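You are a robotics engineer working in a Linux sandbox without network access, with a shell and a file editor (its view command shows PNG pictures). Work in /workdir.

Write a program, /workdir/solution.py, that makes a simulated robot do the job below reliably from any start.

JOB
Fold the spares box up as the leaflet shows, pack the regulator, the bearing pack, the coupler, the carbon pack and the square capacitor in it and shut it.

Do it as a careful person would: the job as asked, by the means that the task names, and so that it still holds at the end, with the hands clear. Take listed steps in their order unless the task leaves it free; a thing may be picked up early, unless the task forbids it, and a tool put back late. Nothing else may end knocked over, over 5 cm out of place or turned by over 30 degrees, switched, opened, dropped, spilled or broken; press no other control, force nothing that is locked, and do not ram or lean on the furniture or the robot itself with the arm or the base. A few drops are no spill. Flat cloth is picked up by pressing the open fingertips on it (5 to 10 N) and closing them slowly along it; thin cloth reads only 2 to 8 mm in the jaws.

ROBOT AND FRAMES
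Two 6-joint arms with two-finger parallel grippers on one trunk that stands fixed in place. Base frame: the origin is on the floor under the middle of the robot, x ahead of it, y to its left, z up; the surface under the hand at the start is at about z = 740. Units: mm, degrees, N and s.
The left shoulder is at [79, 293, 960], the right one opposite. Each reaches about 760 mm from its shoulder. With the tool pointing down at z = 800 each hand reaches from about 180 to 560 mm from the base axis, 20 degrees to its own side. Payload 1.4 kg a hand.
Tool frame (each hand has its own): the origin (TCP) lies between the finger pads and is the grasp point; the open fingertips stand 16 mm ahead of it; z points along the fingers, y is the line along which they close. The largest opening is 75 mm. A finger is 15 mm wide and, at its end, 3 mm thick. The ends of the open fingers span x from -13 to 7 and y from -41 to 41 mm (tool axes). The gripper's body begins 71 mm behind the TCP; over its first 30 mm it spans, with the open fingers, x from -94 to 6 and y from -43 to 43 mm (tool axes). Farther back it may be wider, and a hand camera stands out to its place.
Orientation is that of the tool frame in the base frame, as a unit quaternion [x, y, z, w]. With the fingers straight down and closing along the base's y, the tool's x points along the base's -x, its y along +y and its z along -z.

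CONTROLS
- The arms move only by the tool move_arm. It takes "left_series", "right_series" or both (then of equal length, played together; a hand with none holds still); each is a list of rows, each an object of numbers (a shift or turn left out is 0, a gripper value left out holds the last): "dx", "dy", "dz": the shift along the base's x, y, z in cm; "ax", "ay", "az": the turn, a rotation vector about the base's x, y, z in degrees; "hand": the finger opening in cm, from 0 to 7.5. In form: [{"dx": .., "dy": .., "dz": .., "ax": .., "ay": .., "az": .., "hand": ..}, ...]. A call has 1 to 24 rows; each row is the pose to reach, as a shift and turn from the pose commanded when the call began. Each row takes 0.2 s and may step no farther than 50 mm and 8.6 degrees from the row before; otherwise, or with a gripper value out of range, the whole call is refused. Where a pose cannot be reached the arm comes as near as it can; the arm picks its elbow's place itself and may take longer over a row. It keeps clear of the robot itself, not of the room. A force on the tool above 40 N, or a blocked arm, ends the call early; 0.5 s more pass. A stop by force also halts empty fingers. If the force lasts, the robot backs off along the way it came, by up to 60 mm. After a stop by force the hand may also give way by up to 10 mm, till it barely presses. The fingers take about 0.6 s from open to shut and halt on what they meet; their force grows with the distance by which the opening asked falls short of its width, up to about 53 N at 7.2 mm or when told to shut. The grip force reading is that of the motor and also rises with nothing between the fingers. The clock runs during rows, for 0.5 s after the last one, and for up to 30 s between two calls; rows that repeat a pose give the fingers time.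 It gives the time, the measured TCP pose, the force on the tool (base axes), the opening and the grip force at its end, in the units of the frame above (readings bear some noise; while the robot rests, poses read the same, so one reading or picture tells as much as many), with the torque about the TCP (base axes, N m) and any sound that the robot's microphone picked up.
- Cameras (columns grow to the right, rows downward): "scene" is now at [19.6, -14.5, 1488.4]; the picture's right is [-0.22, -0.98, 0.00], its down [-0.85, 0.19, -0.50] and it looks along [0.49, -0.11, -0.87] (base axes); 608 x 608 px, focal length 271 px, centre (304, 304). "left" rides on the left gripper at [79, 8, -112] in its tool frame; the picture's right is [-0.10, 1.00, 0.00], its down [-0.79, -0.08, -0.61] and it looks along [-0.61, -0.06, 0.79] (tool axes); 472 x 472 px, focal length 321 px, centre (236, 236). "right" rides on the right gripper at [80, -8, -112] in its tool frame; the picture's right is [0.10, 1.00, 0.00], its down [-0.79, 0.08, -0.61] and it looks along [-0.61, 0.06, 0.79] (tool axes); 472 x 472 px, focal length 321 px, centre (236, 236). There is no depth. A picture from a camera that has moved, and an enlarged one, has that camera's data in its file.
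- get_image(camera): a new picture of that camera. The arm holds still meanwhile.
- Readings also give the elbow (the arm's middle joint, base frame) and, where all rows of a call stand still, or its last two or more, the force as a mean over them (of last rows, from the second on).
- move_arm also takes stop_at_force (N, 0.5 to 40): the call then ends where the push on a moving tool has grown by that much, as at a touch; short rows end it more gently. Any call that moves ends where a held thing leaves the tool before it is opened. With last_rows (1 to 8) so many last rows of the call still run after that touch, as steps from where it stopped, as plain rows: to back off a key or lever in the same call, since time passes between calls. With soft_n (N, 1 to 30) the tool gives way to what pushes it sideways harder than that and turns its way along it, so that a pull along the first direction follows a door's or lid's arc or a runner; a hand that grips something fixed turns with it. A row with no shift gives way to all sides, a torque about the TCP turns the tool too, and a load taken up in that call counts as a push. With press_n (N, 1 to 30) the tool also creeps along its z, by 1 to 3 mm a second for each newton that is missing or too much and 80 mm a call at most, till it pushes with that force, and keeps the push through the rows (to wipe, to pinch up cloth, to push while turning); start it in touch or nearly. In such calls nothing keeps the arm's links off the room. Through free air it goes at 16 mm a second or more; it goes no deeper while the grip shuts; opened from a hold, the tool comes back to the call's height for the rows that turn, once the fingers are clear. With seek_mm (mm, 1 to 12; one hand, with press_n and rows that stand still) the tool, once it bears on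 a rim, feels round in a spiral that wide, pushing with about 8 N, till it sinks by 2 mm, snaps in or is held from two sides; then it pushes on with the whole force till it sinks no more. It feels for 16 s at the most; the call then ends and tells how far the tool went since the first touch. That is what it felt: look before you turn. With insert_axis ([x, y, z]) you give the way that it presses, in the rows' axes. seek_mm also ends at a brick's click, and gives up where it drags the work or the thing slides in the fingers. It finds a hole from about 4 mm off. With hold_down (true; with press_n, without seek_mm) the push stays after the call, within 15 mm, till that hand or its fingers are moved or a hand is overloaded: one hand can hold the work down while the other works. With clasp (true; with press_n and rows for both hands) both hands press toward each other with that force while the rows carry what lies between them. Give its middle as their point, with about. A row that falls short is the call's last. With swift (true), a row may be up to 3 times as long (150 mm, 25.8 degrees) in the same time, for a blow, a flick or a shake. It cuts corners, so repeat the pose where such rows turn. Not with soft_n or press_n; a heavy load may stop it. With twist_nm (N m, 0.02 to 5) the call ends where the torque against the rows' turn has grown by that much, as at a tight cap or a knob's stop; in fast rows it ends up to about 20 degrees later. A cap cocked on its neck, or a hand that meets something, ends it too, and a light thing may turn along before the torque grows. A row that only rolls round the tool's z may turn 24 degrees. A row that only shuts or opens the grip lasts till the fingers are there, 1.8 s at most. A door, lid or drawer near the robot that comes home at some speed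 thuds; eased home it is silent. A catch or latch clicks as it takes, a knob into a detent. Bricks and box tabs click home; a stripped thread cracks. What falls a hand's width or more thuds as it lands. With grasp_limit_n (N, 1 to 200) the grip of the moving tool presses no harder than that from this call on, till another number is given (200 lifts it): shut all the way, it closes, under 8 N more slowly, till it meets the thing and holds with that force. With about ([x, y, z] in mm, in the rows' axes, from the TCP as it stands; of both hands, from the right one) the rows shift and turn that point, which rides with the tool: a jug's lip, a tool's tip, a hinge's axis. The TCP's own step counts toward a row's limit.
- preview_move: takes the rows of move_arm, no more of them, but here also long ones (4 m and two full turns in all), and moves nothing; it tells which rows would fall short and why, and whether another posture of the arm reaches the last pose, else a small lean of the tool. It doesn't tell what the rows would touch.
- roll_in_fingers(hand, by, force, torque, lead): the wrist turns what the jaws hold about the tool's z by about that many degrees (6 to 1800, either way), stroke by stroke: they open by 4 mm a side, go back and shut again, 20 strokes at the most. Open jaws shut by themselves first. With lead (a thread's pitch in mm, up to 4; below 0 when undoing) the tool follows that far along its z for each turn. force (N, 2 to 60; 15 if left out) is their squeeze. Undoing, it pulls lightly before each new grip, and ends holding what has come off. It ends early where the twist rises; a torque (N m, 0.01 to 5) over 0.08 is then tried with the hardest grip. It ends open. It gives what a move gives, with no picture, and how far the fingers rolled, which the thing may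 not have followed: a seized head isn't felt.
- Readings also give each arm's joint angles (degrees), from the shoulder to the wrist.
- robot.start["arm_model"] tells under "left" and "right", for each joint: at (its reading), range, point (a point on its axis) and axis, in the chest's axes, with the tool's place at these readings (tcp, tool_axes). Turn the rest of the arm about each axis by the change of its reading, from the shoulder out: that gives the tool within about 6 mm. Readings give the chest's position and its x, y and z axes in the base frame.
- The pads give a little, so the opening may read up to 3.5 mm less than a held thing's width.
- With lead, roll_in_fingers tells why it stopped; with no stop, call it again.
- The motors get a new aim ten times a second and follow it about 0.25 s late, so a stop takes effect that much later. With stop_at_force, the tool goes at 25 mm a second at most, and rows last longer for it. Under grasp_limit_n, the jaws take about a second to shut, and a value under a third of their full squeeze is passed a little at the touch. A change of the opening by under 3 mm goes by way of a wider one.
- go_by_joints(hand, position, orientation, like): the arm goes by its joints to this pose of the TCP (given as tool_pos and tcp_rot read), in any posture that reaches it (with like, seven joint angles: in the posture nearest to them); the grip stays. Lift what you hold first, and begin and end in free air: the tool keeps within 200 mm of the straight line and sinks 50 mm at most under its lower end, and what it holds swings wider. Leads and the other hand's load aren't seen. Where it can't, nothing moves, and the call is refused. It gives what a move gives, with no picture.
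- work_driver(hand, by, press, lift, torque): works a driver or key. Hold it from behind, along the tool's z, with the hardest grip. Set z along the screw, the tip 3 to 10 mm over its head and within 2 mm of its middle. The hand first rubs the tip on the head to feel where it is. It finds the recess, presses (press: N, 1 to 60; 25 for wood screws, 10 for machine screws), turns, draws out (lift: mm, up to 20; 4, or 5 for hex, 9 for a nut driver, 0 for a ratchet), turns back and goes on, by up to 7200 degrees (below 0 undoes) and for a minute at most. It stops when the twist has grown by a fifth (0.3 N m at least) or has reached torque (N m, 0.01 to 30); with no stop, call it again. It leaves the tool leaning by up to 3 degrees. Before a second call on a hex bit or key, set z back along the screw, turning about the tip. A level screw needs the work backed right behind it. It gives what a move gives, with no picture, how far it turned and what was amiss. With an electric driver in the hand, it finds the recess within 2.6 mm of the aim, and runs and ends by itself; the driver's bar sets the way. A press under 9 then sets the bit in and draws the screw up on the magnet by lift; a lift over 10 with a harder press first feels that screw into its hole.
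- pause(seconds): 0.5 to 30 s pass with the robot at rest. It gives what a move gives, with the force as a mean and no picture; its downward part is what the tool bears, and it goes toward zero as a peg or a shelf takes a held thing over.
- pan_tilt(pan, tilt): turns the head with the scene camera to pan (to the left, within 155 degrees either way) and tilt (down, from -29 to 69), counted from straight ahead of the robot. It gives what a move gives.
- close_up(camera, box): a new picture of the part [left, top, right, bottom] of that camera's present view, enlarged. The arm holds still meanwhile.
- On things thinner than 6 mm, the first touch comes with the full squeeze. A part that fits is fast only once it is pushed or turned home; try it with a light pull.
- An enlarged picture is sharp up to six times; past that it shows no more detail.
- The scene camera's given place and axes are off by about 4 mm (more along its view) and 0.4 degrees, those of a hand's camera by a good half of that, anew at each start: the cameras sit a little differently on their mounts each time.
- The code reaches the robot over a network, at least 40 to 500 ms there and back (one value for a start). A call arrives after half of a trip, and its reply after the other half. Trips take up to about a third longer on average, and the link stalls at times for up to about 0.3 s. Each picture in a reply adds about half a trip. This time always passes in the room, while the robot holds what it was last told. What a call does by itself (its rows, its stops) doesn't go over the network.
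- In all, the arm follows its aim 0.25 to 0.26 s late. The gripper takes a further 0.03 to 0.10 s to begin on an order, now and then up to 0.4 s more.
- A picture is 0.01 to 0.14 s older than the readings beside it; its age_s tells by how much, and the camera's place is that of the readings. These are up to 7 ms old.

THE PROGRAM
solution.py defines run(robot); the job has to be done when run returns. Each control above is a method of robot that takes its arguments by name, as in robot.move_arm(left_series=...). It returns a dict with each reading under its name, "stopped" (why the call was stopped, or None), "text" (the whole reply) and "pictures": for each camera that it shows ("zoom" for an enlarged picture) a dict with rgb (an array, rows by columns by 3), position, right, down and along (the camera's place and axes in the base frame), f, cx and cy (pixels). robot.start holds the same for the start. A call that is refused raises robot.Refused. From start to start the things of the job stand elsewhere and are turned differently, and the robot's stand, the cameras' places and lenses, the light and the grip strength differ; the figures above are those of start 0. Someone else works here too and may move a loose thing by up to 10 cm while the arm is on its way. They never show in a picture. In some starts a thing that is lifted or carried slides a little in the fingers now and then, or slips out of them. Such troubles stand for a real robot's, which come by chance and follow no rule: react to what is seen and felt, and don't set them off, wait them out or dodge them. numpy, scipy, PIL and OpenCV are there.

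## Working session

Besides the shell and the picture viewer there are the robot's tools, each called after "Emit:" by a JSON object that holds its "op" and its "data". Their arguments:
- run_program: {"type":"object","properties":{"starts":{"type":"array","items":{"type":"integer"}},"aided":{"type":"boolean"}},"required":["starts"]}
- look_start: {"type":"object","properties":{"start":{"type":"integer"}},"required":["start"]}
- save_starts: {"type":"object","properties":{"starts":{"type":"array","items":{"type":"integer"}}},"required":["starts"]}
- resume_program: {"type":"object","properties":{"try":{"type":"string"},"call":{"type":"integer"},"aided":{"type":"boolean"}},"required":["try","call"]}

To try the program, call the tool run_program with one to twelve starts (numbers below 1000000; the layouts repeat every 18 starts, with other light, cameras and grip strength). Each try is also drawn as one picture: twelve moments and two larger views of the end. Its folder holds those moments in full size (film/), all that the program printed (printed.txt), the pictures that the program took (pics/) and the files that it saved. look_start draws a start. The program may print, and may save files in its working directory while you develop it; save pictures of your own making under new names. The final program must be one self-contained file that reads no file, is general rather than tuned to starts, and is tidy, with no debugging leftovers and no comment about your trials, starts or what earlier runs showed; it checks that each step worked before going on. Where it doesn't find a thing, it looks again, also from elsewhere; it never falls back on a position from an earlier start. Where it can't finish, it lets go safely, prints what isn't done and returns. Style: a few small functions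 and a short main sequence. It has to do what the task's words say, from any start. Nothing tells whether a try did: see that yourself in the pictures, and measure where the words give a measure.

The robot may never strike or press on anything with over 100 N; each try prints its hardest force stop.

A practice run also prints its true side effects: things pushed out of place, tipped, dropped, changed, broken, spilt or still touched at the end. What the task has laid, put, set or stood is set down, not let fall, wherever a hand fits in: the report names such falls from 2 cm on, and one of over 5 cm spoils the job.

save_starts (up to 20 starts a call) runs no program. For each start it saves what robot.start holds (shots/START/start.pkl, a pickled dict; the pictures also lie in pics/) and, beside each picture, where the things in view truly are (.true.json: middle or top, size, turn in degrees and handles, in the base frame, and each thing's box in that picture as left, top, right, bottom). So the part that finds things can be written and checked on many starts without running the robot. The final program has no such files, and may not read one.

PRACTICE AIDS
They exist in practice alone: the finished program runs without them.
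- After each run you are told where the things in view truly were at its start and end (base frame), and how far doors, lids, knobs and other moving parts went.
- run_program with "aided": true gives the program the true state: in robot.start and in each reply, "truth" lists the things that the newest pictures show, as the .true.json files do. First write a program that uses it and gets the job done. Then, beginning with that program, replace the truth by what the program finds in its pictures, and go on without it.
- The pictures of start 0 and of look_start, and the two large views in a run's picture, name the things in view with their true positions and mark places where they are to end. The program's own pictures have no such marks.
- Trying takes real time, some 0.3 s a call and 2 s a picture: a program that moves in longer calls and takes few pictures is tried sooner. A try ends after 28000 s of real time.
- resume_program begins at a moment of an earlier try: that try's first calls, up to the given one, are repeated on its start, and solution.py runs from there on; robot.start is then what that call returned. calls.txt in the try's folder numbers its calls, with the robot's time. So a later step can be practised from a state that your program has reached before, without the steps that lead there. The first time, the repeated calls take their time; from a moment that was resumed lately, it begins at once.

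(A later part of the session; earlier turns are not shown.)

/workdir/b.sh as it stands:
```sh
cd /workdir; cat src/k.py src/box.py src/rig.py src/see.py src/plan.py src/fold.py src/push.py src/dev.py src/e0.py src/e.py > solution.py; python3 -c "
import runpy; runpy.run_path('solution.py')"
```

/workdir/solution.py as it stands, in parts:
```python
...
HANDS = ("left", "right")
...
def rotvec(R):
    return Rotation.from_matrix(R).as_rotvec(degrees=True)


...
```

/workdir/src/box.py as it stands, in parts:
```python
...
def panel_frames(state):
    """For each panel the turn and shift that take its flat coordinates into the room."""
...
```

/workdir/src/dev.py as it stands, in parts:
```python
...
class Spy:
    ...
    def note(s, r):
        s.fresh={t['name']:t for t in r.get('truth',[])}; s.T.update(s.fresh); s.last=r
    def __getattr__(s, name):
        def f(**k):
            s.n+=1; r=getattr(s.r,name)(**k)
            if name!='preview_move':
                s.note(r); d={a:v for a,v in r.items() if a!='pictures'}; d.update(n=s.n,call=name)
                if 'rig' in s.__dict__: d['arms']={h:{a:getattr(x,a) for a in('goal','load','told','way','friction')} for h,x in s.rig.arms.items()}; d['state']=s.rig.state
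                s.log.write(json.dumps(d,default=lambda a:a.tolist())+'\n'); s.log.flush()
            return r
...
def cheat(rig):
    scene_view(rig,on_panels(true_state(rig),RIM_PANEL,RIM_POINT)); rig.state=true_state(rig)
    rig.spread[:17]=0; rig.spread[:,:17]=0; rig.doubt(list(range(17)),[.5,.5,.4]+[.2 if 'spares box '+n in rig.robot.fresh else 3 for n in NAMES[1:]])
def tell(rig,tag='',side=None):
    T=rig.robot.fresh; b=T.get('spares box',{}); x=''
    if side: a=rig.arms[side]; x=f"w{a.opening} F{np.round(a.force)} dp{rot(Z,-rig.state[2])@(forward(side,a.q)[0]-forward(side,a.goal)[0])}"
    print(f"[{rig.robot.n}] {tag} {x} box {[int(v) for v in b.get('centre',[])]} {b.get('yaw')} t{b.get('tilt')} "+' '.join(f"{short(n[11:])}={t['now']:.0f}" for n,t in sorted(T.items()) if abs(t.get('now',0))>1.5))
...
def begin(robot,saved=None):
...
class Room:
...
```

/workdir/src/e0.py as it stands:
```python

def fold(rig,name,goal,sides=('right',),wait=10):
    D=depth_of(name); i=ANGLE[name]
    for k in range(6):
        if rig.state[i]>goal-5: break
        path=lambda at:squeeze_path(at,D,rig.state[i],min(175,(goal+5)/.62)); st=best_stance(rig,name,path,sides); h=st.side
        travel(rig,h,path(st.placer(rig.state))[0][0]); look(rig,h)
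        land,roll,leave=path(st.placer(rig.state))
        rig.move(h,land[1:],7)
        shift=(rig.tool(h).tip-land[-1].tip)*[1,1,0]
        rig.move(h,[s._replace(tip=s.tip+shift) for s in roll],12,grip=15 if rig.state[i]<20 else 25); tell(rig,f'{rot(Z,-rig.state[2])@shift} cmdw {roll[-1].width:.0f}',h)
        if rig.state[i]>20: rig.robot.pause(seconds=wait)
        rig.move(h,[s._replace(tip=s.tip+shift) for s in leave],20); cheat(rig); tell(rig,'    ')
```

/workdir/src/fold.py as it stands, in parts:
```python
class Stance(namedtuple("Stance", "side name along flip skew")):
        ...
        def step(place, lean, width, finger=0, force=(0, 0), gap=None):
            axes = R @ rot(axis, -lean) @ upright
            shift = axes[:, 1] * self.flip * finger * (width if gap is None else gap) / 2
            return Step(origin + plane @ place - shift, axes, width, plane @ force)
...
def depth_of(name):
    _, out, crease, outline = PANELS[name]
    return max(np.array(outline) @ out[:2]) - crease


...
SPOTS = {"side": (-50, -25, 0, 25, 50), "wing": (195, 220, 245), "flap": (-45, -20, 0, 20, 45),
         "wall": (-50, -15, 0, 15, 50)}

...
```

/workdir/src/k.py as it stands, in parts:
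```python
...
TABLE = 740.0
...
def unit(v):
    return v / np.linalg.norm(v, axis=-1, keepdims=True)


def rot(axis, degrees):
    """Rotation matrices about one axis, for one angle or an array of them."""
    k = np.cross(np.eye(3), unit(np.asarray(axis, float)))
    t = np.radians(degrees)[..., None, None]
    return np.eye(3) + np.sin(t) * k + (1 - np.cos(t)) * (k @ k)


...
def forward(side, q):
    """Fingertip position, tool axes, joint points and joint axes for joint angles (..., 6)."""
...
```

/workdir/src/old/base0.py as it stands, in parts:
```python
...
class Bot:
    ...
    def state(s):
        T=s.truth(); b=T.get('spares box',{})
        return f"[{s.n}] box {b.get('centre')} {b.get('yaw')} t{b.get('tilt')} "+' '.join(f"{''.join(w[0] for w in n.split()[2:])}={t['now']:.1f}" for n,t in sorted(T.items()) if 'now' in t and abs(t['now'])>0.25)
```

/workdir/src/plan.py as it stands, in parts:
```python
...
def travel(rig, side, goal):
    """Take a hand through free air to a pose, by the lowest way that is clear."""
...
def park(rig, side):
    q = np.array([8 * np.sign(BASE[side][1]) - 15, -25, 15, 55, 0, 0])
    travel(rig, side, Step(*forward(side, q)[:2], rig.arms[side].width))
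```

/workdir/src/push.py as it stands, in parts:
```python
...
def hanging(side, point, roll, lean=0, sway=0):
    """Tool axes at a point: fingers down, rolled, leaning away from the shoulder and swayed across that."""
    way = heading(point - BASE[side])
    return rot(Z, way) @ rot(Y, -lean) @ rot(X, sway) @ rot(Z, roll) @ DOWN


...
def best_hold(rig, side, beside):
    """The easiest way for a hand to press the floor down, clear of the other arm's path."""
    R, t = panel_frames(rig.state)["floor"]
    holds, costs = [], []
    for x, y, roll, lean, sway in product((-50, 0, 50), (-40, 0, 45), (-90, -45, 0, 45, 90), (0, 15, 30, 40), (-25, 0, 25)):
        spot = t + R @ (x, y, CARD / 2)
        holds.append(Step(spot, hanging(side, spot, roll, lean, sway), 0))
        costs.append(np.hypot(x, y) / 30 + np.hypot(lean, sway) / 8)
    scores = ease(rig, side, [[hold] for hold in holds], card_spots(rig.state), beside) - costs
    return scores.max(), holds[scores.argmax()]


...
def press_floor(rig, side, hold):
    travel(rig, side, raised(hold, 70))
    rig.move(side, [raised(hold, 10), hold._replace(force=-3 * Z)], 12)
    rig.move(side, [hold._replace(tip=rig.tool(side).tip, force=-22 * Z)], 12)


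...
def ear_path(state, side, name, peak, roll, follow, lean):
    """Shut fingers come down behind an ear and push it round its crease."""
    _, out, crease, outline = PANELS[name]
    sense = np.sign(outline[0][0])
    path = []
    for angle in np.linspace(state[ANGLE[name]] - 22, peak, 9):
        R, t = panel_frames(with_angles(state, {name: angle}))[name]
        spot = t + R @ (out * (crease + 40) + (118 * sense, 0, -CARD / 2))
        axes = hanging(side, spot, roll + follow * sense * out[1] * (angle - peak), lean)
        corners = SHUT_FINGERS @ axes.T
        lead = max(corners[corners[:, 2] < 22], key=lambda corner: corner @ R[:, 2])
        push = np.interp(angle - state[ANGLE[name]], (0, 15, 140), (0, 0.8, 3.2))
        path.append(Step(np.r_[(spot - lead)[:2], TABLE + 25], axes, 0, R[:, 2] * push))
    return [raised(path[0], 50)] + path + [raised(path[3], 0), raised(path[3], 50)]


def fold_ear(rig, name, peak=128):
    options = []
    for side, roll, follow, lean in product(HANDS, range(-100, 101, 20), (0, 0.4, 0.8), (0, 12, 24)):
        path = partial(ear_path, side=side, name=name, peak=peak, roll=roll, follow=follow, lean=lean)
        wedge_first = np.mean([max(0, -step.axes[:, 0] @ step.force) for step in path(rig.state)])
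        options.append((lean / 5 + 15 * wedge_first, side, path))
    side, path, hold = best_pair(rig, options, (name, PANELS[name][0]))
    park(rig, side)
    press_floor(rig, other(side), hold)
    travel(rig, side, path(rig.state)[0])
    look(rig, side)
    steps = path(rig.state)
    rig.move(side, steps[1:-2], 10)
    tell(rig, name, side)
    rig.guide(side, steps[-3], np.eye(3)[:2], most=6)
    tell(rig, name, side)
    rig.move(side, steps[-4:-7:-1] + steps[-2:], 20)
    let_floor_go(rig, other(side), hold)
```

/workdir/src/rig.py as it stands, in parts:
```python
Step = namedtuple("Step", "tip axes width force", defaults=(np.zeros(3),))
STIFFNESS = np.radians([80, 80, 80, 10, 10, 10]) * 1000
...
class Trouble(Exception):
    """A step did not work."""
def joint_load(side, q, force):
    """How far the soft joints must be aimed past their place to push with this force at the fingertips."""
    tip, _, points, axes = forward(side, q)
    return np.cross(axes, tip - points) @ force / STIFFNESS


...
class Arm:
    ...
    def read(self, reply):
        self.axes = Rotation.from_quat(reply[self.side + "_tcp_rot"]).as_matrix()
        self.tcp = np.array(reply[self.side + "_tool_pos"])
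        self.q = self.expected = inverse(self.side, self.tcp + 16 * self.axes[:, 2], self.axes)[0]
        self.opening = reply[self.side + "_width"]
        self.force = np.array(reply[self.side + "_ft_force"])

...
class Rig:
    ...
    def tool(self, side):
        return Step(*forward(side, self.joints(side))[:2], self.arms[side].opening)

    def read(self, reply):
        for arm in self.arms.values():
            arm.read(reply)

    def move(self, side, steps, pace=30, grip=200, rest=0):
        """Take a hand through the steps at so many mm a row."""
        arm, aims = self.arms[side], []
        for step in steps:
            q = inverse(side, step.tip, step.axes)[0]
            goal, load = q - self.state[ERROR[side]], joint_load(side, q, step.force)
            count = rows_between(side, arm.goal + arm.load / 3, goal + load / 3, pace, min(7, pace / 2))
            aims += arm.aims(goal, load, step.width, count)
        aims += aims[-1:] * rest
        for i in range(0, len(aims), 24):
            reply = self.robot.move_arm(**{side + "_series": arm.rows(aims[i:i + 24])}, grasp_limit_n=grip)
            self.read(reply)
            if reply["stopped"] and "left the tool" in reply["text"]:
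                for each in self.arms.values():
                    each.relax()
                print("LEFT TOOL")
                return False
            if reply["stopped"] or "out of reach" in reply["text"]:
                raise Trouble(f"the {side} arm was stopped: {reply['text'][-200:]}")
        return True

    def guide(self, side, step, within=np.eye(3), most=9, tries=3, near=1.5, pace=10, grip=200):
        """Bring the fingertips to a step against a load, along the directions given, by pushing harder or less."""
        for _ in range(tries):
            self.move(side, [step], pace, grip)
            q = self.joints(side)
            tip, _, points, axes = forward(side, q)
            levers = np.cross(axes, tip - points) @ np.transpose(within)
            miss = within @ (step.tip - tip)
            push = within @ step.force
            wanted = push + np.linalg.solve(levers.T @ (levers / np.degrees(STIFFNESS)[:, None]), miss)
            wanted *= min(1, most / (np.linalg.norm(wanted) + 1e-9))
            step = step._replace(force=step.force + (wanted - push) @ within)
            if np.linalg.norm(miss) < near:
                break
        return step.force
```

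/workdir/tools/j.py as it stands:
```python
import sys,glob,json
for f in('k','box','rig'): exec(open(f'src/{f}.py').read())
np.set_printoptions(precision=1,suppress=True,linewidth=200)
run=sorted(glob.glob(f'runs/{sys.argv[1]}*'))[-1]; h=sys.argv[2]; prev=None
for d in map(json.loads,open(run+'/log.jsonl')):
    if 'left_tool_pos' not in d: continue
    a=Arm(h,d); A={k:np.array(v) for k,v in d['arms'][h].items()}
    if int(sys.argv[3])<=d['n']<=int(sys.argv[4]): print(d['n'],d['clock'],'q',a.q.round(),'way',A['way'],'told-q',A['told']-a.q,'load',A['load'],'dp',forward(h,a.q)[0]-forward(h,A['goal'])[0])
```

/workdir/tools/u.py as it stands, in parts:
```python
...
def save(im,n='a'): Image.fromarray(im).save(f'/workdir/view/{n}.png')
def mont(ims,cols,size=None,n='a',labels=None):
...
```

```bash
cd /workdir && python3 - <<'E'
import sys; sys.path.insert(0,'tools')
from u import *
im=np.array(Image.open('runs/021_start12/film.png').convert('RGB'))[600:]
save(np.hstack([im[:,120:520],im[:,760:1160]]))
for l in open('runs/021_start12/log.jsonl'):
    d=json.loads(l)
print(d['text'][:1500])
E
ls runs/021_start12/pics runs/021_start12/film; python3 tools/j.py 021 left 64 69
```

```text
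clock: 211.9
left_tool_pos: [367.1, -42.5, 776.4]
left_tcp_rot: [-0.445, 0.893, 0.06, -0.035]
left_ft_force: [-10.4, 21.1, 5.7]
left_moment: [-0.3, -0.07, 0.12]
left_width: 0.0
left_gripper_force: 37.5
left_joint angles: [42.2, 59.4, 0.0, 62.9, 65.5, 88.8, 95.1]
left_elbow: [243.0, 134.0, 1094.0]
left hand out of reach, approached as far as the arm can: row 1 (row 1: the arm would meet the other arm; short by 7.0 mm and 2.0 degrees)
right_tool_pos: [427.9, -216.0, 756.9]
right_tcp_rot: [-0.48, 0.877, -0.008, -0.001]
right_ft_force: [3.2, 0.9, 17.5]
right_moment: [0.03, 0.1, 0.01]
right_width: 0.0
right_gripper_force: 43.3
right_joint angles: [17.5, 44.9, 0.0, 95.3, 39.7, 90.9, -39.9]
right_elbow: [256.9, -237.9, 1146.9]
left joints allow a turn about the tool's z of: [0.0, -20.0]
chest position: [-0.4, 0.4, 960.1]
chest axes: [[1.0, 0.0, 0.0003], [0.0, 1.0, -0.0003], [-0.0003, 0.0003, 1.0]]
head pan, tilt: [-18.0, 63.5]
runs/021_start12/film:
00_0s.png
01_16s.png
02_30s.png
03_51s.png
04_69s.png
05_84s.png
06_102s.png
07_116s.png
08_131s.png
09_158s.png
10_190s.png
11_212s.png

runs/021_start12/pics:
082_zoom.json
082_zoom.png
090_left.json
090_left.png
64 197.8 q [ -7. -24.  15.  55.   0.   0.] way [-0.9  1.  -1.   1.  -1.  -1. ] told-q [-0.4  0.6 -1.3  1.4 -1.3 -1.2] load [0. 0. 0. 0. 0. 0.] dp [ 1.8 -0.5 -3.2]
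65 203.0 q [-42.  38.  -1.  53.  -0. -97.] way [-1.  1. -1. -1. -1. -1.] told-q [-0.5  1.7 -1.7 -0.6 -1.  -0.9] load [0. 0. 0. 0. 0. 0.] dp [-0.8  1.1 -1.8]
67 209.9 q [-42.  59. -26.  65.   1. -95.] way [-1.  -0.9  1.  -0.8  1.  -0.7] told-q [-2.8 -0.7 -0.5 -5.8  3.9 -0.4] load [-1.   0.2  0.3  1.6  2.8  0.3] dp [-18.5  33.    0.1]
68 210.9 q [-42.  59. -26.  65.   1. -95.] way [-1.  1. -1. -1.  1. -1.] told-q [-2.7  2.5 -2.3 -6.3  4.  -0.8] load [-1.   0.2  0.3  1.6  2.8  0.3] dp [-19.4  32.3  -1. ]
69 211.9 q [-42.  59. -27.  66.   1. -95.] way [-1.  1. -1. -1.  1. -1.] told-q [ -3.    1.4  -2.4 -13.1   5.8  -1.8] load [-1.5 -0.4 -0.7 -4.8  4.8 -0.7] dp [-19.9  30.3  -1.2]
```

View /workdir/view/a.png

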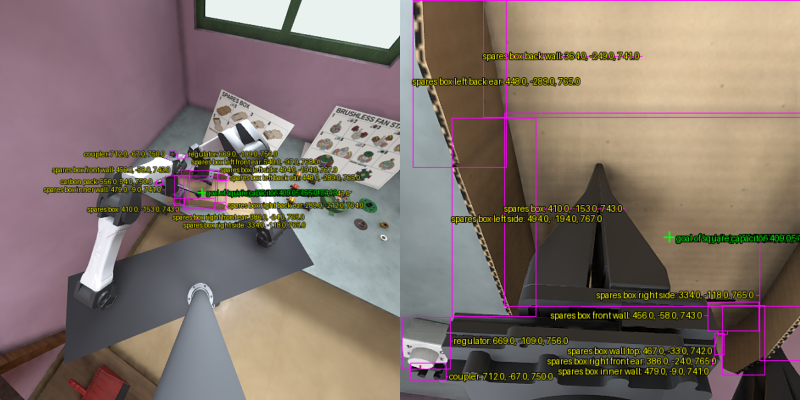

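```bash
cd /workdir && python3 - <<'E'
import re
s=open('src/push.py').read()
s=s.replace("""        lead = max(corners[corners[:, 2] < 22], key=lambda corner: corner @ R[:, 2])
""","""        lead = max(corners[corners[:, 2] < 22], key=lambda corner: corner @ R @ (Z - 0.5 * out))
""")
s=s.replace("""    rig.move(side, steps[1:-2], 10)
    tell(rig, name, side)
""","""    for i in range(1, 10, 3):
        rig.move(side, steps[i:i + 3], 10)
        tell(rig, name, side)
""").replace("crease + 40","crease + 42")
open('src/push.py','w').write(s)
s=open('src/rig.py').read()
s=s.replace("""raise Trouble(f"the {side} arm was stopped: {reply['text'][-200:]}")""","""raise Trouble(f"the {side} arm was stopped: {reply['stopped'] or reply['text'].split('as the arm can')[1][:100]}")""")
open('src/rig.py','w').write(s)
s=open('src/dev.py').read()
s=s.replace("""x=f"w{a.opening} F{np.round(a.force)} dp{rot(Z,-rig.state[2])@(forward(side,a.q)[0]-forward(side,a.goal)[0])}\"""","""B=rot(Z,-rig.state[2]); I=lambda v:np.round(v).astype(int); x=f"w{a.opening:.0f} F{I(-B@a.force)} at{I(B@(rig.tool(side).tip-[*rig.state[:2],TABLE]))} dp{I(B@(forward(side,a.q)[0]-forward(side,a.goal)[0]))}\"""")
s=s.replace("""s.note(r); d=""","""s.note(r); [print('  SOUND',s.n,k,v) for k,v in r.items() if 'sound' in k or 'hear' in k]; d=""")
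open('src/dev.py','w').write(s)
E
sh b.sh; cat runs/0*/log.jsonl | grep -o -i '"[a-z_ ]*\(sound\|heard\|click\|thud\)[^"]*"' | sort | uniq -c | head -5
```

```text
(no output)
```

Emit:
{"op": "resume_program", "data": {"try": "020_start12", "call": 59, "aided": true}}

```text
start 12: the program ran to its end; ended at 213 s after 12 calls; force stops 0; side effects: spares box is still touched; spares box right front ear is still touched; spares box right side is still touched; picture: runs/022_start12/film.png
truly, at the start (base frame, mm): spares box middle [421.0, -156.0, 741.0], turned 153.0 degrees; regulator middle [669.0, -109.0, 756.0], turned -48.0 degrees; spares box inside top [420.0, -157.0, 743.0], turned 153.0 degrees; bearing pack middle [592.0, 174.0, 749.0], turned 11.0 degrees; coupler middle [712.0, -67.0, 750.0], turned 134.0 degrees; carbon pack middle [556.0, 54.0, 750.0], turned 9.0 degrees; square capacitor middle [629.0, 18.0, 757.0], turned -178.0 degrees; spares box back wall middle [373.0, -250.0, 741.0], turned to -0.0 degrees (shut 90.0, open 0.0); spares box left back ear middle [476.0, -302.0, 741.0], turned to 0.0 degrees (shut 90.0, open 0.0); spares box lid middle [327.0, -339.0, 741.0], turned to 0.0 degrees (shut 90.0, open 0.0); spares box right back ear middle [270.0, -197.0, 741.0], turned to 0.0 degrees (shut 90.0, open 0.0); spares box left side middle [524.0, -209.0, 741.0], turned to 0.0 degrees (shut 90.0, open 0.0); spares box right side middle [318.0, -103.0, 741.0], turned to 0.0 degrees (shut 90.0, open 0.0); spares box left lid wing middle [419.0, -390.0, 741.0], turned to 0.0 degrees (shut 90.0, open 0.0); spares box right lid wing middle [232.0, -294.0, 741.0], turned to 0.0 degrees (shut 90.0, open 0.0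); spares box front wall middle [469.0, -62.0, 741.0], turned to -0.0 degrees (shut 90.0, open 0.0)
truly, at the end (base frame, mm): spares box middle [409.0, -153.0, 743.0], turned 155.0 degrees; regulator middle [669.0, -109.0, 756.0], turned -48.0 degrees; spares box inside top [408.0, -155.0, 744.0], turned 155.0 degrees; coupler middle [712.0, -67.0, 750.0], turned 134.0 degrees; carbon pack middle [556.0, 54.0, 750.0], turned 9.0 degrees; square capacitor middle [629.0, 18.0, 757.0], turned -178.0 degrees; spares box right front ear middle [386.0, -25.0, 765.0], turned to 15.7 degrees (shut 90.0, open 0.0); spares box left side middle [494.0, -194.0, 767.0], turned to 84.2 degrees (shut 90.0, open 0.0); spares box back wall middle [364.0, -249.0, 741.0], turned to 1.2 degrees (shut 90.0, open 0.0); spares box left back ear middle [448.0, -289.0, 765.0], turned to 1.0 degrees (shut 90.0, open 0.0); spares box right side middle [334.0, -118.0, 766.0], turned to 109.8 degrees (shut 90.0, open 0.0); spares box front wall middle [454.0, -58.0, 743.0], turned to -4.5 degrees (shut 90.0, open 0.0); spares box wall top middle [466.0, -33.0, 742.0], turned to 1.6 degrees (shut 90.0, open 0.0); spares box inner wall middle [478.0, -9.0, 741.0], turned to 1.9 degrees (shut 90.0, open 0.0); spares box right back ear middle [289.0, -213.0, 763.0], turned to 0.6 degrees (shut 90.0, open 0.0); spares box left front ear middle [539.0, -97.0, 769.0], turned to 0.9 degrees (shut 90.0, open 0.0)
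truly, parts that move: spares box back wall turns from 90 (shut) to 0 (open) degrees: -0 at the start, -0 to 1.2 on the way, 1.2 at the end; spares box left back ear turns from 90 (shut) to 0 (open) degrees: 0 at the start, 0 to 1 on the way, 1 at the end; spares box lid turns from 90 (shut) to 0 (open) degrees: 0 at the start, -0.1 to 0 on the way, -0.1 at the end; spares box right back ear turns from 90 (shut) to 0 (open) degrees: 0 at the start, 0 to 0.7 on the way, 0.6 at the end; spares box left side turns from 90 (shut) to 0 (open) degrees: 0 at the start, 0 to 84.2 on the way, 84.2 at the end; spares box right side turns from 90 (shut) to 0 (open) degrees: 0 at the start, 0 to 109.8 on the way, 109.8 at the end; spares box left lid wing turns from 90 (shut) to 0 (open) degrees: 0 at the start, 0 to 0.1 on the way, 0.1 at the end; spares box right lid wing turns from 90 (shut) to 0 (open) degrees: 0 at the start, 0 to 0 on the way, 0 at the end
left [18. 20.] {'side': 'left', 'name': 'right front ear', 'peak': 128, 'roll': 100, 'follow': 0, 'lean': 0} [-50.  45. 743.] [  0.   0. -10.]
[67] right front ear w0 F[-13   2  -2] at[  89 -125   25] dp[0 0 0] box [410, -149, 741] 153.0 t0 ls=84 rfe=14 rs=93
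[68] right front ear w0 F[-18   9  -4] at[  81 -116   25] dp[ 28 -18  -1] box [410, -149, 743] 153.0 t1 fw=-4 iw=2 ls=84 rfe=18 rs=107 wt=2
[69] right front ear w0 F[ 6  7 -1] at[ 91 -79  26] dp[ 33 -20   1] box [409, -153, 743] 154.0 t1 fw=-4 iw=2 ls=84 rfe=16 rs=109 wt=2
the left arm was stopped: : row 1 (row 1: the arm would meet the other arm; short by 12.0 mm and 3.0 degrees)
right_tool_pos:
```

```bash
cd /workdir && python3 - <<'E'
s=open('src/push.py').read()
s=s.replace("""        axes = hanging(side, spot, roll + follow * sense * out[1] * (angle - peak), lean)
""","""        axes = rot(np.cross(R[:, 2], Z), np.interp(angle, (60, 110), (14, 0))) @ hanging(side, spot, roll + follow * sense * out[1] * (angle - peak), lean)
""").replace("corners[:, 2] < 22","corners[:, 2] < 34").replace("TABLE + 25","TABLE + 13").replace("(0, 0.8, 3.2)","(0, 1.2, 4)")
s=s.replace("for i in range(1, 10, 3):\n        rig.move(side, steps[i:i + 3], 10)","for i in range(0, 10, 2):\n        rig.move(side, steps[i:i + 2], 10)")
open('src/push.py','w').write(s)
E
sh b.sh
```

```text
(no output)
```

Emit:
{"op": "resume_program", "data": {"try": "020_start12", "call": 59, "aided": true}}

```text
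start 12: the program ran to its end; ended at 245 s after 23 calls; force stops 0; side effects: spares box is still touched; picture: runs/023_start12/film.png
truly, at the start (base frame, mm): spares box middle [421.0, -156.0, 741.0], turned 153.0 degrees; regulator middle [669.0, -109.0, 756.0], turned -48.0 degrees; spares box inside top [420.0, -157.0, 743.0], turned 153.0 degrees; bearing pack middle [592.0, 174.0, 749.0], turned 11.0 degrees; coupler middle [712.0, -67.0, 750.0], turned 134.0 degrees; carbon pack middle [556.0, 54.0, 750.0], turned 9.0 degrees; square capacitor middle [629.0, 18.0, 757.0], turned -178.0 degrees; spares box back wall middle [373.0, -250.0, 741.0], turned to -0.0 degrees (shut 90.0, open 0.0); spares box left back ear middle [476.0, -302.0, 741.0], turned to 0.0 degrees (shut 90.0, open 0.0); spares box lid middle [327.0, -339.0, 741.0], turned to 0.0 degrees (shut 90.0, open 0.0); spares box right back ear middle [270.0, -197.0, 741.0], turned to 0.0 degrees (shut 90.0, open 0.0); spares box left side middle [524.0, -209.0, 741.0], turned to 0.0 degrees (shut 90.0, open 0.0); spares box right side middle [318.0, -103.0, 741.0], turned to 0.0 degrees (shut 90.0, open 0.0); spares box left lid wing middle [419.0, -390.0, 741.0], turned to 0.0 degrees (shut 90.0, open 0.0); spares box right lid wing middle [232.0, -294.0, 741.0], turned to 0.0 degrees (shut 90.0, open 0.0); spares box front wall middle [469.0, -62.0, 741.0], turned to -0.0 degrees (shut 90.0, open 0.0)
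truly, at the end (base frame, mm): spares box middle [411.0, -149.0, 741.0], turned 153.0 degrees; regulator middle [669.0, -109.0, 756.0], turned -48.0 degrees; spares box inside top [410.0, -151.0, 743.0], turned 153.0 degrees; bearing pack middle [592.0, 174.0, 749.0], turned 11.0 degrees; coupler middle [712.0, -67.0, 750.0], turned 134.0 degrees; carbon pack middle [556.0, 54.0, 750.0], turned 9.0 degrees; square capacitor middle [629.0, 18.0, 757.0], turned -178.0 degrees; spares box back wall middle [363.0, -244.0, 742.0], turned to 0.1 degrees (shut 90.0, open 0.0); spares box right side middle [323.0, -106.0, 765.0], turned to 75.7 degrees (shut 90.0, open 0.0); spares box right back ear middle [277.0, -200.0, 765.0], turned to 0.6 degrees (shut 90.0, open 0.0); spares box left side middle [495.0, -191.0, 766.0], turned to 84.2 degrees (shut 90.0, open 0.0); spares box left back ear middle [447.0, -285.0, 765.0], turned to 1.0 degrees (shut 90.0, open 0.0); spares box right front ear middle [385.0, -45.0, 772.0], turned to 82.0 degrees (shut 90.0, open 0.0); spares box lid middle [318.0, -334.0, 742.0], turned to -0.1 degrees (shut 90.0, open 0.0); spares box front wall middle [458.0, -55.0, 742.0], turned to 0.0 degrees (shut 90.0, open 0.0); spares box wall top middle [470.0, -30.0, 742.0], turned to 0.0 degrees (shut 90.0, open 0.0)
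truly, parts that move: spares box back wall turns from 90 (shut) to 0 (open) degrees: -0 at the start, -0 to 0.2 on the way, 0.1 at the end; spares box left back ear turns from 90 (shut) to 0 (open) degrees: 0 at the start, 0 to 1 on the way, 1 at the end; spares box lid turns from 90 (shut) to 0 (open) degrees: 0 at the start, -0.2 to 0 on the way, -0.1 at the end; spares box right back ear turns from 90 (shut) to 0 (open) degrees: 0 at the start, 0 to 0.7 on the way, 0.6 at the end; spares box left side turns from 90 (shut) to 0 (open) degrees: 0 at the start, 0 to 84.2 on the way, 84.2 at the end; spares box right side turns from 90 (shut) to 0 (open) degrees: 0 at the start, 0 to 86.7 on the way, 75.7 at the end; spares box left lid wing turns from 90 (shut) to 0 (open) degrees: 0 at the start, 0 to 0.1 on the way, 0.1 at the end; spares box right lid wing turns from 90 (shut) to 0 (open) degrees: 0 at the start, 0 to 0 on the way, 0 at the end
left [18. 20.] {'side': 'left', 'name': 'right front ear', 'peak': 128, 'roll': 100, 'follow': 0, 'lean': 0} [-50.  45. 743.] [  0.   0. -10.]
[67] right front ear w0 F[ 1  1 -4] at[120 -90  11] dp[ 5 -1 -2] box [410, -149, 741] 153.0 t0 ls=84 rs=83
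[68] right front ear w0 F[-9  1 -2] at[  86 -128   13] dp[-1 -3  0] box [410, -149, 741] 153.0 t0 ls=84 rfe=12 rs=87
[69] right front ear w0 F[-11   1  -2] at[  56 -106   16] dp[-8  4  3] box [410, -149, 741] 153.0 t0 ls=84 rfe=64 rs=86
[70] right front ear w0 F[-13   3  -2] at[ 46 -68  16] dp[-4 17  3] box [410, -149, 741] 153.0 t0 ls=84 rfe=112 rs=81
[71] right front ear w0 F[ 9 -1  3] at[ 66 -41  14] dp[ 8 18  1] box [410, -149, 741] 153.0 t0 ls=84 rfe=151 rs=79
[74] right front ear w0 F[-14   3  -2] at[ 61 -60  10] dp[ 3 -1 -3] box [410, -149, 741] 153.0 t0 ls=84 rfe=137 rs=77
[77]      box [410, -149, 741] 153.0 t0 ls=84 rfe=82 rs=76
right [10. 11.] {'side': 'right', 'name': 'left front ear', 'peak': 128, 'roll': -40, 'follow': 0.4, 'lean': 24} [  0.  45. 743.] [ 6.8 -2.5 -6.9]
the left arm was stopped: stopped in row 4 (left hand): the arm was blocked (hand on something outside); the commanded pose is now the measured one
```

```bash
cd /workdir && cat > tools/l.py <<'E'
import sys,json,glob,numpy as np
a=sys.argv[1:]; run=glob.glob(f'/workdir/runs/{a[0]}*')[0]
for l in open(run+'/log.jsonl'):
    d=json.loads(l)
    if int(a[1])<=d['n']<=int(a[2]):
        print(d['n'],d['call'],d.get('clock'),*[[int(v) for v in d[h+k]] for h in a[3:] for k in('_tool_pos','_ft_force') if h+k in d],' '.join(''.join(w[0] for w in t['name'][11:].split())+f"={t['now']:.1f}" for t in sorted(d.get('truth',[]),key=lambda t:t['name']) if abs(t.get('now',0))>1.5))
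E
cat > tools/end.py <<'E'
import sys; sys.path.insert(0,'/workdir/tools')
from u import *
rows=[]
for r in sys.argv[1:]:
    im=np.array(Image.open(glob.glob(f'/workdir/runs/{r}*/film.png')[0]).convert('RGB'))[600:]
    rows+=[im[:,120:520],im[:,760:1160]]
mont(rows,min(4,len(rows)))
E
python3 tools/l.py 023 70 82 left; python3 tools/end.py 023
```

```text
70 move_arm 211.9 [400, -67, 767] [-10, 9, 2] ls=84.2 rfe=111.5 rs=81.4
71 move_arm 213.5 [370, -83, 766] [7, -4, -3] ls=84.2 rfe=151.4 rs=78.6
72 move_arm 214.6 [369, -79, 765] [-4, 4, 0] ls=84.2 rfe=154.2 rs=78.5
73 move_arm 215.5 [379, -71, 762] [-8, 8, 2] ls=84.2 rfe=141.0 rs=77.5
74 move_arm 216.5 [382, -69, 761] [-10, 8, 2] ls=84.2 rfe=136.8 rs=76.7
75 move_arm 219.5 [400, -6, 814] [-1, 0, -3] ls=84.2 rfe=82.0 rs=75.7
76 move_arm 221.7 [398, -5, 814] [0, 0, -5] ls=84.2 rfe=82.0 rs=75.7
77 close_up None ls=84.2 rfe=82.0 rs=75.7
78 move_arm 233.7 [400, -5, 816] [1, 0, -4] ls=84.2 rfe=82.0 rs=75.7
79 move_arm 239.4 [375, -186, 816] [-3, 11, 2] ls=84.2 rfe=82.0 rs=75.7
80 move_arm 240.6 [376, -187, 815] [-4, 11, 2] ls=84.2 rfe=82.0 rs=75.7
81 move_arm 243.0 [381, -190, 757] [-1, 1, 9] ls=84.2 rfe=82.0 rs=75.7
82 move_arm 245.1 [386, -194, 758] [0, 2, 1] ls=84.2 rfe=82.0 rs=75.7
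```

View /workdir/view/a.png

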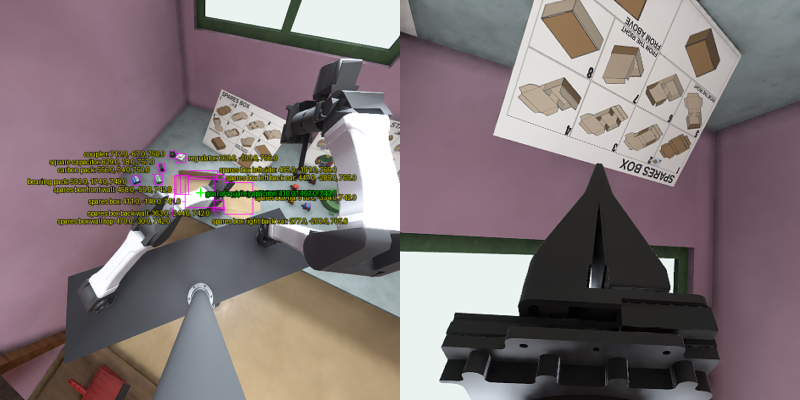

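```bash
cd /workdir && cat > /tmp/b.py <<'E'
import runpy,json,glob,numpy as np
G=runpy.run_path('solution.py'); globals().update(G)
out=[]
for f in sorted(glob.glob('runs/0[12]*/log.jsonl')):
    for l in open(f):
        d=json.loads(l)
        if d.get('call')!='move_arm' or 'arms' not in d: continue
        for h in HANDS:
            tip,R=forward(h,np.array(d['arms'][h]['told']))[:2]
            e=np.linalg.norm(tip-16*R[:,2]-d[h+'_tool_pos']); a=np.linalg.norm(rotvec(R@Rotation.from_quat(d[h+'_tcp_rot']).as_matrix().T))
            out.append((round(e),round(a),f[5:8],d['n'],h,(d['stopped'] or '')[:60],round(np.linalg.norm(d[h+'_ft_force']))))
for o in sorted(out)[-10:]: print(o)
E
python3 /tmp/b.py
```

```text
(82, 10, '018', 30, 'right', '', 18)
(82, 10, '018', 32, 'right', '', 19)
(93, 16, '017', 31, 'right', '', 18)
(95, 16, '020', 24, 'right', '', 28)
(96, 16, '020', 18, 'right', '', 28)
(102, 16, '020', 38, 'right', '', 21)
(114, 22, '020', 57, 'right', '', 24)
(116, 19, '020', 44, 'right', '', 22)
(118, 20, '020', 50, 'right', '', 26)
(194, 32, '023', 82, 'left', 'stopped in row 4 (left hand): the arm was blocked (hand on s', 3)
```

```bash
cd /workdir && python3 - <<'E'
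s=open('src/rig.py').read()
s=s.replace("""    return np.cross(axes, tip - points) @ force / STIFFNESS
""","""    levers = np.cross(axes, tip - points)
    load = levers @ force / STIFFNESS
    return load * min(1, 95 / (np.linalg.norm(np.radians(load) @ levers) + 1e-9))
""")
open('src/rig.py','w').write(s)
s=open('src/push.py').read()
s=s.replace("product((-50, 0, 50), (-40, 0, 45), (-90, -45, 0, 45, 90), (0, 15, 30, 40), (-25, 0, 25))","product((-55, 0, 55), (-50, 0, 55), (-90, -45, 0, 45, 90), (0, 12, 24), (-15, 0, 15))")
s=s.replace("(0, 1.2, 4)","(0, 0.8, 2.8)").replace("force=-22 * Z","force=-18 * Z").replace("np.interp(angle, (60, 110), (14, 0))","0").replace("TABLE + 13","TABLE + 18").replace("< 34","< 29")
s=s.replace("for i in range(0, 10, 2):\n        rig.move(side, steps[i:i + 2], 10)","for i in range(0, 10, 5):\n        rig.move(side, steps[i:i + 5], 10)")
open('src/push.py','w').write(s)
E
sh b.sh
```

```text
(no output)
```

Emit:
{"op": "resume_program", "data": {"try": "020_start12", "call": 59, "aided": true}}

```text
start 12: the program ran to its end; ended at 255 s after 25 calls; force stops 0; side effects: spares box is still touched; spares box left front ear is still touched; picture: runs/024_start12/film.png
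truly, at the start (base frame, mm): spares box middle [421.0, -156.0, 741.0], turned 153.0 degrees; regulator middle [669.0, -109.0, 756.0], turned -48.0 degrees; spares box inside top [420.0, -157.0, 743.0], turned 153.0 degrees; bearing pack middle [592.0, 174.0, 749.0], turned 11.0 degrees; coupler middle [712.0, -67.0, 750.0], turned 134.0 degrees; carbon pack middle [556.0, 54.0, 750.0], turned 9.0 degrees; square capacitor middle [629.0, 18.0, 757.0], turned -178.0 degrees; spares box back wall middle [373.0, -250.0, 741.0], turned to -0.0 degrees (shut 90.0, open 0.0); spares box left back ear middle [476.0, -302.0, 741.0], turned to 0.0 degrees (shut 90.0, open 0.0); spares box lid middle [327.0, -339.0, 741.0], turned to 0.0 degrees (shut 90.0, open 0.0); spares box right back ear middle [270.0, -197.0, 741.0], turned to 0.0 degrees (shut 90.0, open 0.0); spares box left side middle [524.0, -209.0, 741.0], turned to 0.0 degrees (shut 90.0, open 0.0); spares box right side middle [318.0, -103.0, 741.0], turned to 0.0 degrees (shut 90.0, open 0.0); spares box left lid wing middle [419.0, -390.0, 741.0], turned to 0.0 degrees (shut 90.0, open 0.0); spares box right lid wing middle [232.0, -294.0, 741.0], turned to 0.0 degrees (shut 90.0, open 0.0); spares box front wall middle [469.0, -62.0, 741.0], turned to -0.0 degrees (shut 90.0, open 0.0)
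truly, at the end (base frame, mm): spares box middle [415.0, -177.0, 743.0], turned 141.0 degrees; regulator middle [638.0, -47.0, 756.0], turned -47.0 degrees; spares box inside top [414.0, -179.0, 745.0], turned 141.0 degrees; bearing pack middle [592.0, 174.0, 749.0], turned 11.0 degrees; coupler middle [712.0, -67.0, 750.0], turned 134.0 degrees; carbon pack middle [556.0, 54.0, 750.0], turned 9.0 degrees; square capacitor middle [629.0, 18.0, 757.0], turned -178.0 degrees; spares box left front ear middle [539.0, -142.0, 766.0], turned to 19.8 degrees (shut 90.0, open 0.0); spares box right back ear middle [274.0, -200.0, 765.0], turned to -0.0 degrees (shut 90.0, open 0.0); spares box right side middle [340.0, -118.0, 767.0], turned to 80.1 degrees (shut 90.0, open 0.0); spares box back wall middle [349.0, -260.0, 742.0], turned to 1.4 degrees (shut 90.0, open 0.0); spares box left side middle [480.0, -230.0, 766.0], turned to 107.8 degrees (shut 90.0, open 0.0); spares box front wall middle [481.0, -95.0, 743.0], turned to -5.3 degrees (shut 90.0, open 0.0); spares box wall top middle [498.0, -73.0, 742.0], turned to 1.9 degrees (shut 90.0, open 0.0); spares box inner wall middle [514.0, -52.0, 742.0], turned to 2.1 degrees (shut 90.0, open 0.0); spares box right lid wing middle [202.0, -275.0, 742.0], turned to 0.1 degrees (shut 90.0, open 0.0)
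truly, parts that move: spares box back wall turns from 90 (shut) to 0 (open) degrees: -0 at the start, -0 to 1.5 on the way, 1.4 at the end; spares box left back ear turns from 90 (shut) to 0 (open) degrees: 0 at the start, 0 to 1 on the way, 0.3 at the end; spares box lid turns from 90 (shut) to 0 (open) degrees: 0 at the start, -0.1 to 0 on the way, -0.1 at the end; spares box right back ear turns from 90 (shut) to 0 (open) degrees: 0 at the start, 0 to 0.7 on the way, -0 at the end; spares box left side turns from 90 (shut) to 0 (open) degrees: 0 at the start, 0 to 108.8 on the way, 107.8 at the end; spares box right side turns from 90 (shut) to 0 (open) degrees: 0 at the start, 0 to 114.2 on the way, 80.1 at the end; spares box left lid wing turns from 90 (shut) to 0 (open) degrees: 0 at the start, 0 to 0.1 on the way, 0.1 at the end; spares box right lid wing turns from 90 (shut) to 0 (open) degrees: 0 at the start, 0 to 0.1 on the way, 0.1 at the end
left [18. 20.] {'side': 'left', 'name': 'right front ear', 'peak': 128, 'roll': 100, 'follow': 0, 'lean': 0} [  0.  55. 743.] [  0.   0. -10.]
[67] right front ear w0 F[-14   5  -3] at[  86 -120   17] dp[ 7  0 -1] box [410, -149, 742] 153.0 t0 ls=84 rfe=18 rs=100
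[68] right front ear w0 F[ 6  1 -1] at[ 93 -73  19] dp[ 35 -14   1] box [411, -152, 742] 153.0 t1 fw=-3 ls=84 rfe=10 rs=111
[71] right front ear w0 F[-7  3  1] at[ 72 -64  17] dp[14 -5 -1] box [418, -164, 742] 148.0 t0 fw=-2 ls=84 rfe=9 rs=109
[74]      box [420, -166, 742] 146.0 t0 ls=84 rfe=6 rs=83
right [ 9. 15.] {'side': 'right', 'name': 'left front ear', 'peak': 128, 'roll': 0, 'follow': 0.4, 'lean': 24} [ 55.  55. 743.] [ 4.2 -2.1 -8.8]
[82] left front ear w0 F[10 11  3] at[ -86 -136   17] dp[-4 -3 -2] box [420, -166, 742] 146.0 t0 fw=-2 lfe=14 ls=104 rs=80
[83] left front ear w0 F[ 7 10  1] at[-90 -71  47] dp[-43 -25  29] box [415, -177, 743] 141.0 t1 fw=-6 iw=2 lfe=20 ls=109 rs=80 wt=2
the right arm was stopped: stopped in row 1 (right hand): the arm was blocked (hand on something outside); the commanded pose is now the measured one
```

```bash
cd /workdir && python3 tools/l.py 024 72 82 left | cut -c1-110; cat > src/e.py <<'E'

def run(robot):
    rig=begin(robot,('020',59)); rig.room=Room(625,(615,-35),(690,380))
    try:
        cheat(rig); R,t=panel_frames(rig.state)['floor']; P=lambda x,y,z:t+R@(x,y,z)
        press_floor(rig,'right',Step(P(-50,45,1.5),hanging('right',P(-50,45,0),-40),0))
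        S=lambda x,y,z:Step(P(x,y,z),hanging('left',P(90,-50,0),90),0)
        travel(rig,'left',S(80,-50,80)); rig.move('left',[S(80,-50,36)],10)
        for x in (98,106,114,124):
            rig.move('left',[S(x,-50,36)],5); tell(rig,str(x),'left'); rig.robot.pause(seconds=5); tell(rig)
            rig.move('left',[S(80,-50,36)],5); tell(rig)
        rig.move('left',[S(80,-50,70),S(135,-50,70),S(135,-50,36)],20)
        for x in (90,75,55):
            rig.move('left',[S(x,-50,36)],7); tell(rig,str(x),'left')
            rig.move('left',[S(125,-50,36)],10); tell(rig)
    except Trouble as e: print(e)
E
sh b.sh
```

```text
72 move_arm 215.2 [399, -9, 818] [-1, 0, -4] ls=84.2 rfe=6.5 rs=83.2
73 move_arm 217.2 [397, -8, 818] [0, 0, -4] ls=84.2 rfe=6.5 rs=83.2
74 close_up None ls=84.2 rfe=6.5 rs=83.2
75 move_arm 230.3 [399, -8, 821] [1, -1, -3] ls=84.2 rfe=6.5 rs=83.2
76 move_arm 236.0 [332, -179, 818] [-4, 9, 0] ls=84.2 rfe=6.5 rs=83.2
77 move_arm 236.9 [333, -180, 818] [-4, 11, 2] ls=84.2 rfe=6.5 rs=83.2
78 move_arm 239.3 [333, -175, 760] [-2, 1, 12] ls=84.2 rfe=6.5 rs=81.7
79 move_arm 240.5 [331, -175, 759] [3, -9, 11] ls=84.2 rfe=6.5 rs=80.2
80 move_arm 245.6 [331, -175, 759] [3, -9, 11] ls=84.2 rs=80.1
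81 get_image None ls=84.2 rs=80.1
82 move_arm 250.0 [331, -175, 759] [3, -7, 12] fw=-1.8 lfe=13.5 ls=103.5 rs=80.1
```

Emit:
{"op": "resume_program", "data": {"try": "020_start12", "call": 59, "aided": true}}

```text
start 12: the program ran to its end; ended at 251 s after 25 calls; force stops 0; side effects: spares box is still touched; picture: runs/025_start12/film.png
truly, at the start (base frame, mm): spares box middle [421.0, -156.0, 741.0], turned 153.0 degrees; regulator middle [669.0, -109.0, 756.0], turned -48.0 degrees; spares box inside top [420.0, -157.0, 743.0], turned 153.0 degrees; bearing pack middle [592.0, 174.0, 749.0], turned 11.0 degrees; coupler middle [712.0, -67.0, 750.0], turned 134.0 degrees; carbon pack middle [556.0, 54.0, 750.0], turned 9.0 degrees; square capacitor middle [629.0, 18.0, 757.0], turned -178.0 degrees; spares box back wall middle [373.0, -250.0, 741.0], turned to -0.0 degrees (shut 90.0, open 0.0); spares box left back ear middle [476.0, -302.0, 741.0], turned to 0.0 degrees (shut 90.0, open 0.0); spares box lid middle [327.0, -339.0, 741.0], turned to 0.0 degrees (shut 90.0, open 0.0); spares box right back ear middle [270.0, -197.0, 741.0], turned to 0.0 degrees (shut 90.0, open 0.0); spares box left side middle [524.0, -209.0, 741.0], turned to 0.0 degrees (shut 90.0, open 0.0); spares box right side middle [318.0, -103.0, 741.0], turned to 0.0 degrees (shut 90.0, open 0.0); spares box left lid wing middle [419.0, -390.0, 741.0], turned to 0.0 degrees (shut 90.0, open 0.0); spares box right lid wing middle [232.0, -294.0, 741.0], turned to 0.0 degrees (shut 90.0, open 0.0); spares box front wall middle [469.0, -62.0, 741.0], turned to -0.0 degrees (shut 90.0, open 0.0)
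truly, at the end (base frame, mm): spares box middle [410.0, -149.0, 741.0], turned 154.0 degrees; regulator middle [669.0, -109.0, 756.0], turned -48.0 degrees; spares box inside top [409.0, -151.0, 743.0], turned 154.0 degrees; bearing pack middle [592.0, 174.0, 749.0], turned 11.0 degrees; coupler middle [712.0, -67.0, 750.0], turned 134.0 degrees; carbon pack middle [556.0, 54.0, 750.0], turned 9.0 degrees; square capacitor middle [629.0, 18.0, 757.0], turned -178.0 degrees; spares box right side middle [326.0, -107.0, 765.0], turned to 82.9 degrees (shut 90.0, open 0.0); spares box right front ear middle [373.0, -11.0, 765.0], turned to -0.0 degrees (shut 90.0, open 0.0); spares box left side middle [494.0, -191.0, 766.0], turned to 84.2 degrees (shut 90.0, open 0.0); spares box back wall middle [363.0, -244.0, 741.0], turned to 0.1 degrees (shut 90.0, open 0.0); spares box left back ear middle [447.0, -285.0, 765.0], turned to 0.9 degrees (shut 90.0, open 0.0); spares box front wall middle [457.0, -54.0, 742.0], turned to 0.0 degrees (shut 90.0, open 0.0); spares box right back ear middle [279.0, -201.0, 765.0], turned to -0.2 degrees (shut 90.0, open 0.0); spares box wall top middle [470.0, -30.0, 742.0], turned to -0.0 degrees (shut 90.0, open 0.0); spares box left front ear middle [542.0, -95.0, 765.0], turned to 0.9 degrees (shut 90.0, open 0.0)
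truly, parts that move: spares box back wall turns from 90 (shut) to 0 (open) degrees: -0 at the start, -0 to 0.1 on the way, 0.1 at the end; spares box left back ear turns from 90 (shut) to 0 (open) degrees: 0 at the start, 0 to 1 on the way, 0.9 at the end; spares box lid turns from 90 (shut) to 0 (open) degrees: 0 at the start, -0.1 to 0 on the way, -0.1 at the end; spares box right back ear turns from 90 (shut) to 0 (open) degrees: 0 at the start, -0.2 to 0.7 on the way, -0.2 at the end; spares box left side turns from 90 (shut) to 0 (open) degrees: 0 at the start, 0 to 84.2 on the way, 84.2 at the end; spares box right side turns from 90 (shut) to 0 (open) degrees: 0 at the start, 0 to 134.1 on the way, 82.9 at the end; spares box left lid wing turns from 90 (shut) to 0 (open) degrees: 0 at the start, 0 to 0.1 on the way, 0.1 at the end; spares box right lid wing turns from 90 (shut) to 0 (open) degrees: 0 at the start, 0 to 0 on the way, 0 at the end
[66] 98 w0 F[14 -4  2] at[ 96 -51  34] dp[-2 -1 -3] box [410, -149, 741] 153.0 t0 ls=84 rs=70
[67]   box [410, -149, 741] 153.0 t0 ls=84 rs=70
[68]   box [410, -149, 741] 153.0 t0 ls=84 rs=70
[69] 106 w0 F[12 -3  2] at[102 -50  35] dp[-4  0 -2] box [410, -149, 741] 154.0 t0 ls=84 rs=62
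[70]   box [410, -149, 741] 154.0 t0 ls=84 rs=62
[71]   box [410, -149, 741] 154.0 t0 ls=84 rs=67
[72] 114 w0 F[12 -3  1] at[109 -49  37] dp[-5  1 -1] box [410, -149, 741] 154.0 t0 ls=84 rs=54
[73]   box [410, -149, 741] 154.0 t0 ls=84 rs=54
[74]   box [410, -149, 741] 154.0 t0 ls=84 rs=67
[75] 124 w0 F[12 -4  1] at[117 -49  37] dp[-7  1  0] box [410, -149, 741] 154.0 t0 ls=84 rs=46
[76]   box [410, -149, 741] 154.0 t0 ls=84 rs=46
[77]   box [410, -149, 741] 154.0 t0 ls=84 rs=66
[79] 90 w0 F[-13   4  -3] at[ 92 -49  41] dp[2 1 3] box [410, -149, 741] 154.0 t0 ls=84 rs=102
[80]   box [410, -149, 741] 154.0 t0 ls=84 rs=83
[81] 75 w0 F[-16   3  -2] at[ 84 -49  35] dp[ 9  1 -2] box [410, -149, 741] 154.0 t0 ls=84 rs=114
[82]   box [410, -149, 741] 154.0 t0 ls=84 rs=83
[83] 55 w0 F[-17   4  -2] at[ 66 -52  37] dp[11 -2  0] box [410, -149, 741] 154.0 t0 ls=84 rs=134
[84]   box [410, -149, 741] 154.0 t0 ls=84 rs=83
```

```bash
cd /workdir
python3 - <<'E'
s=open('src/push.py').read()
s=s.replace("(0, 15, 140), (0, 0.8, 2.8)","(0, 15, 140), (0, 1.2, 1.2)").replace("rot(np.cross(R[:, 2], Z), 0)","rot(np.cross(R[:, 2], Z), np.interp(angle, (45, 90), (14, 0)))").replace("TABLE + 18","TABLE + 13").replace("< 29","< 34").replace("crease + 42","crease + 44")
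a=s.index("    for i in range(0, 10, 5)"); b=s.index("    rig.move(side, steps[-4:-7")
s=s[:a]+"""    rig.move(side, steps[:4], 10)
    tell(rig, name, side)
    rig.move(side, steps[4:10], 10, rest=5)
    tell(rig, name, side)
"""+s[b:]
s=s.replace("""        options.append((lean / 5 + 15 * wedge_first, side, path))""","""        trail = min(step.axes[:, 2] @ unit(step.force) for step in path(rig.state)[3:5])
        options.append((lean / 5 + 30 * wedge_first + 150 * max(0, 0.2 - trail), side, path))""")
s=s.replace("""        axes = rot(np.cross(R[:, 2], Z), np.interp(angle, (45, 90), (14, 0))) @ hanging(side, spot, roll + follow * sense * out[1] * (angle - peak), lean)
""","""        axes = hanging(side, spot, roll + follow * sense * out[1] * (angle - peak), lean)
        ahead = np.degrees(np.arcsin(axes[:2, 2] @ R[:2, 2]))
        axes = rot(np.cross(R[:, 2], Z), max(0, np.interp(angle, (45, 100), (14, -25)) - ahead)) @ axes
""").replace("""        trail = min(step.axes[:, 2] @ unit(step.force) for step in path(rig.state)[3:5])
""","").replace(" + 150 * max(0, 0.2 - trail)","")
open('src/push.py','w').write(s)
s=open('src/fold.py').read()
s=s.replace('''"wall": (-50, -15, 0, 15, 50)}''','''"wall": (-50, -15, 0, 15, 50), " top": (-15, 0, 15)}''')
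open('src/fold.py','w').write(s)
s=open('src/e0.py').read()
s=s.replace("D=depth_of(name)","D=53.4 if name=='wall top' else depth_of(name)")
open('src/e0.py','w').write(s)
E
cat > src/e.py <<'E'

def run(robot):
    rig=begin(robot,('020',59)); rig.room=Room(625,(615,-35),(690,380))
    try:
        cheat(rig)
        for n in ('right front ear','right back ear','left front ear','left back ear'):
            fold_ear(rig,n); cheat(rig); tell(rig,'   ')
        park(rig,'left'); park(rig,'right'); cheat(rig); tell(rig,'   ')
        fold(rig,'wall top',60,('left',),wait=1)
    except Trouble as e: print(e)
E
sh b.sh
```

```text
(no output)
```

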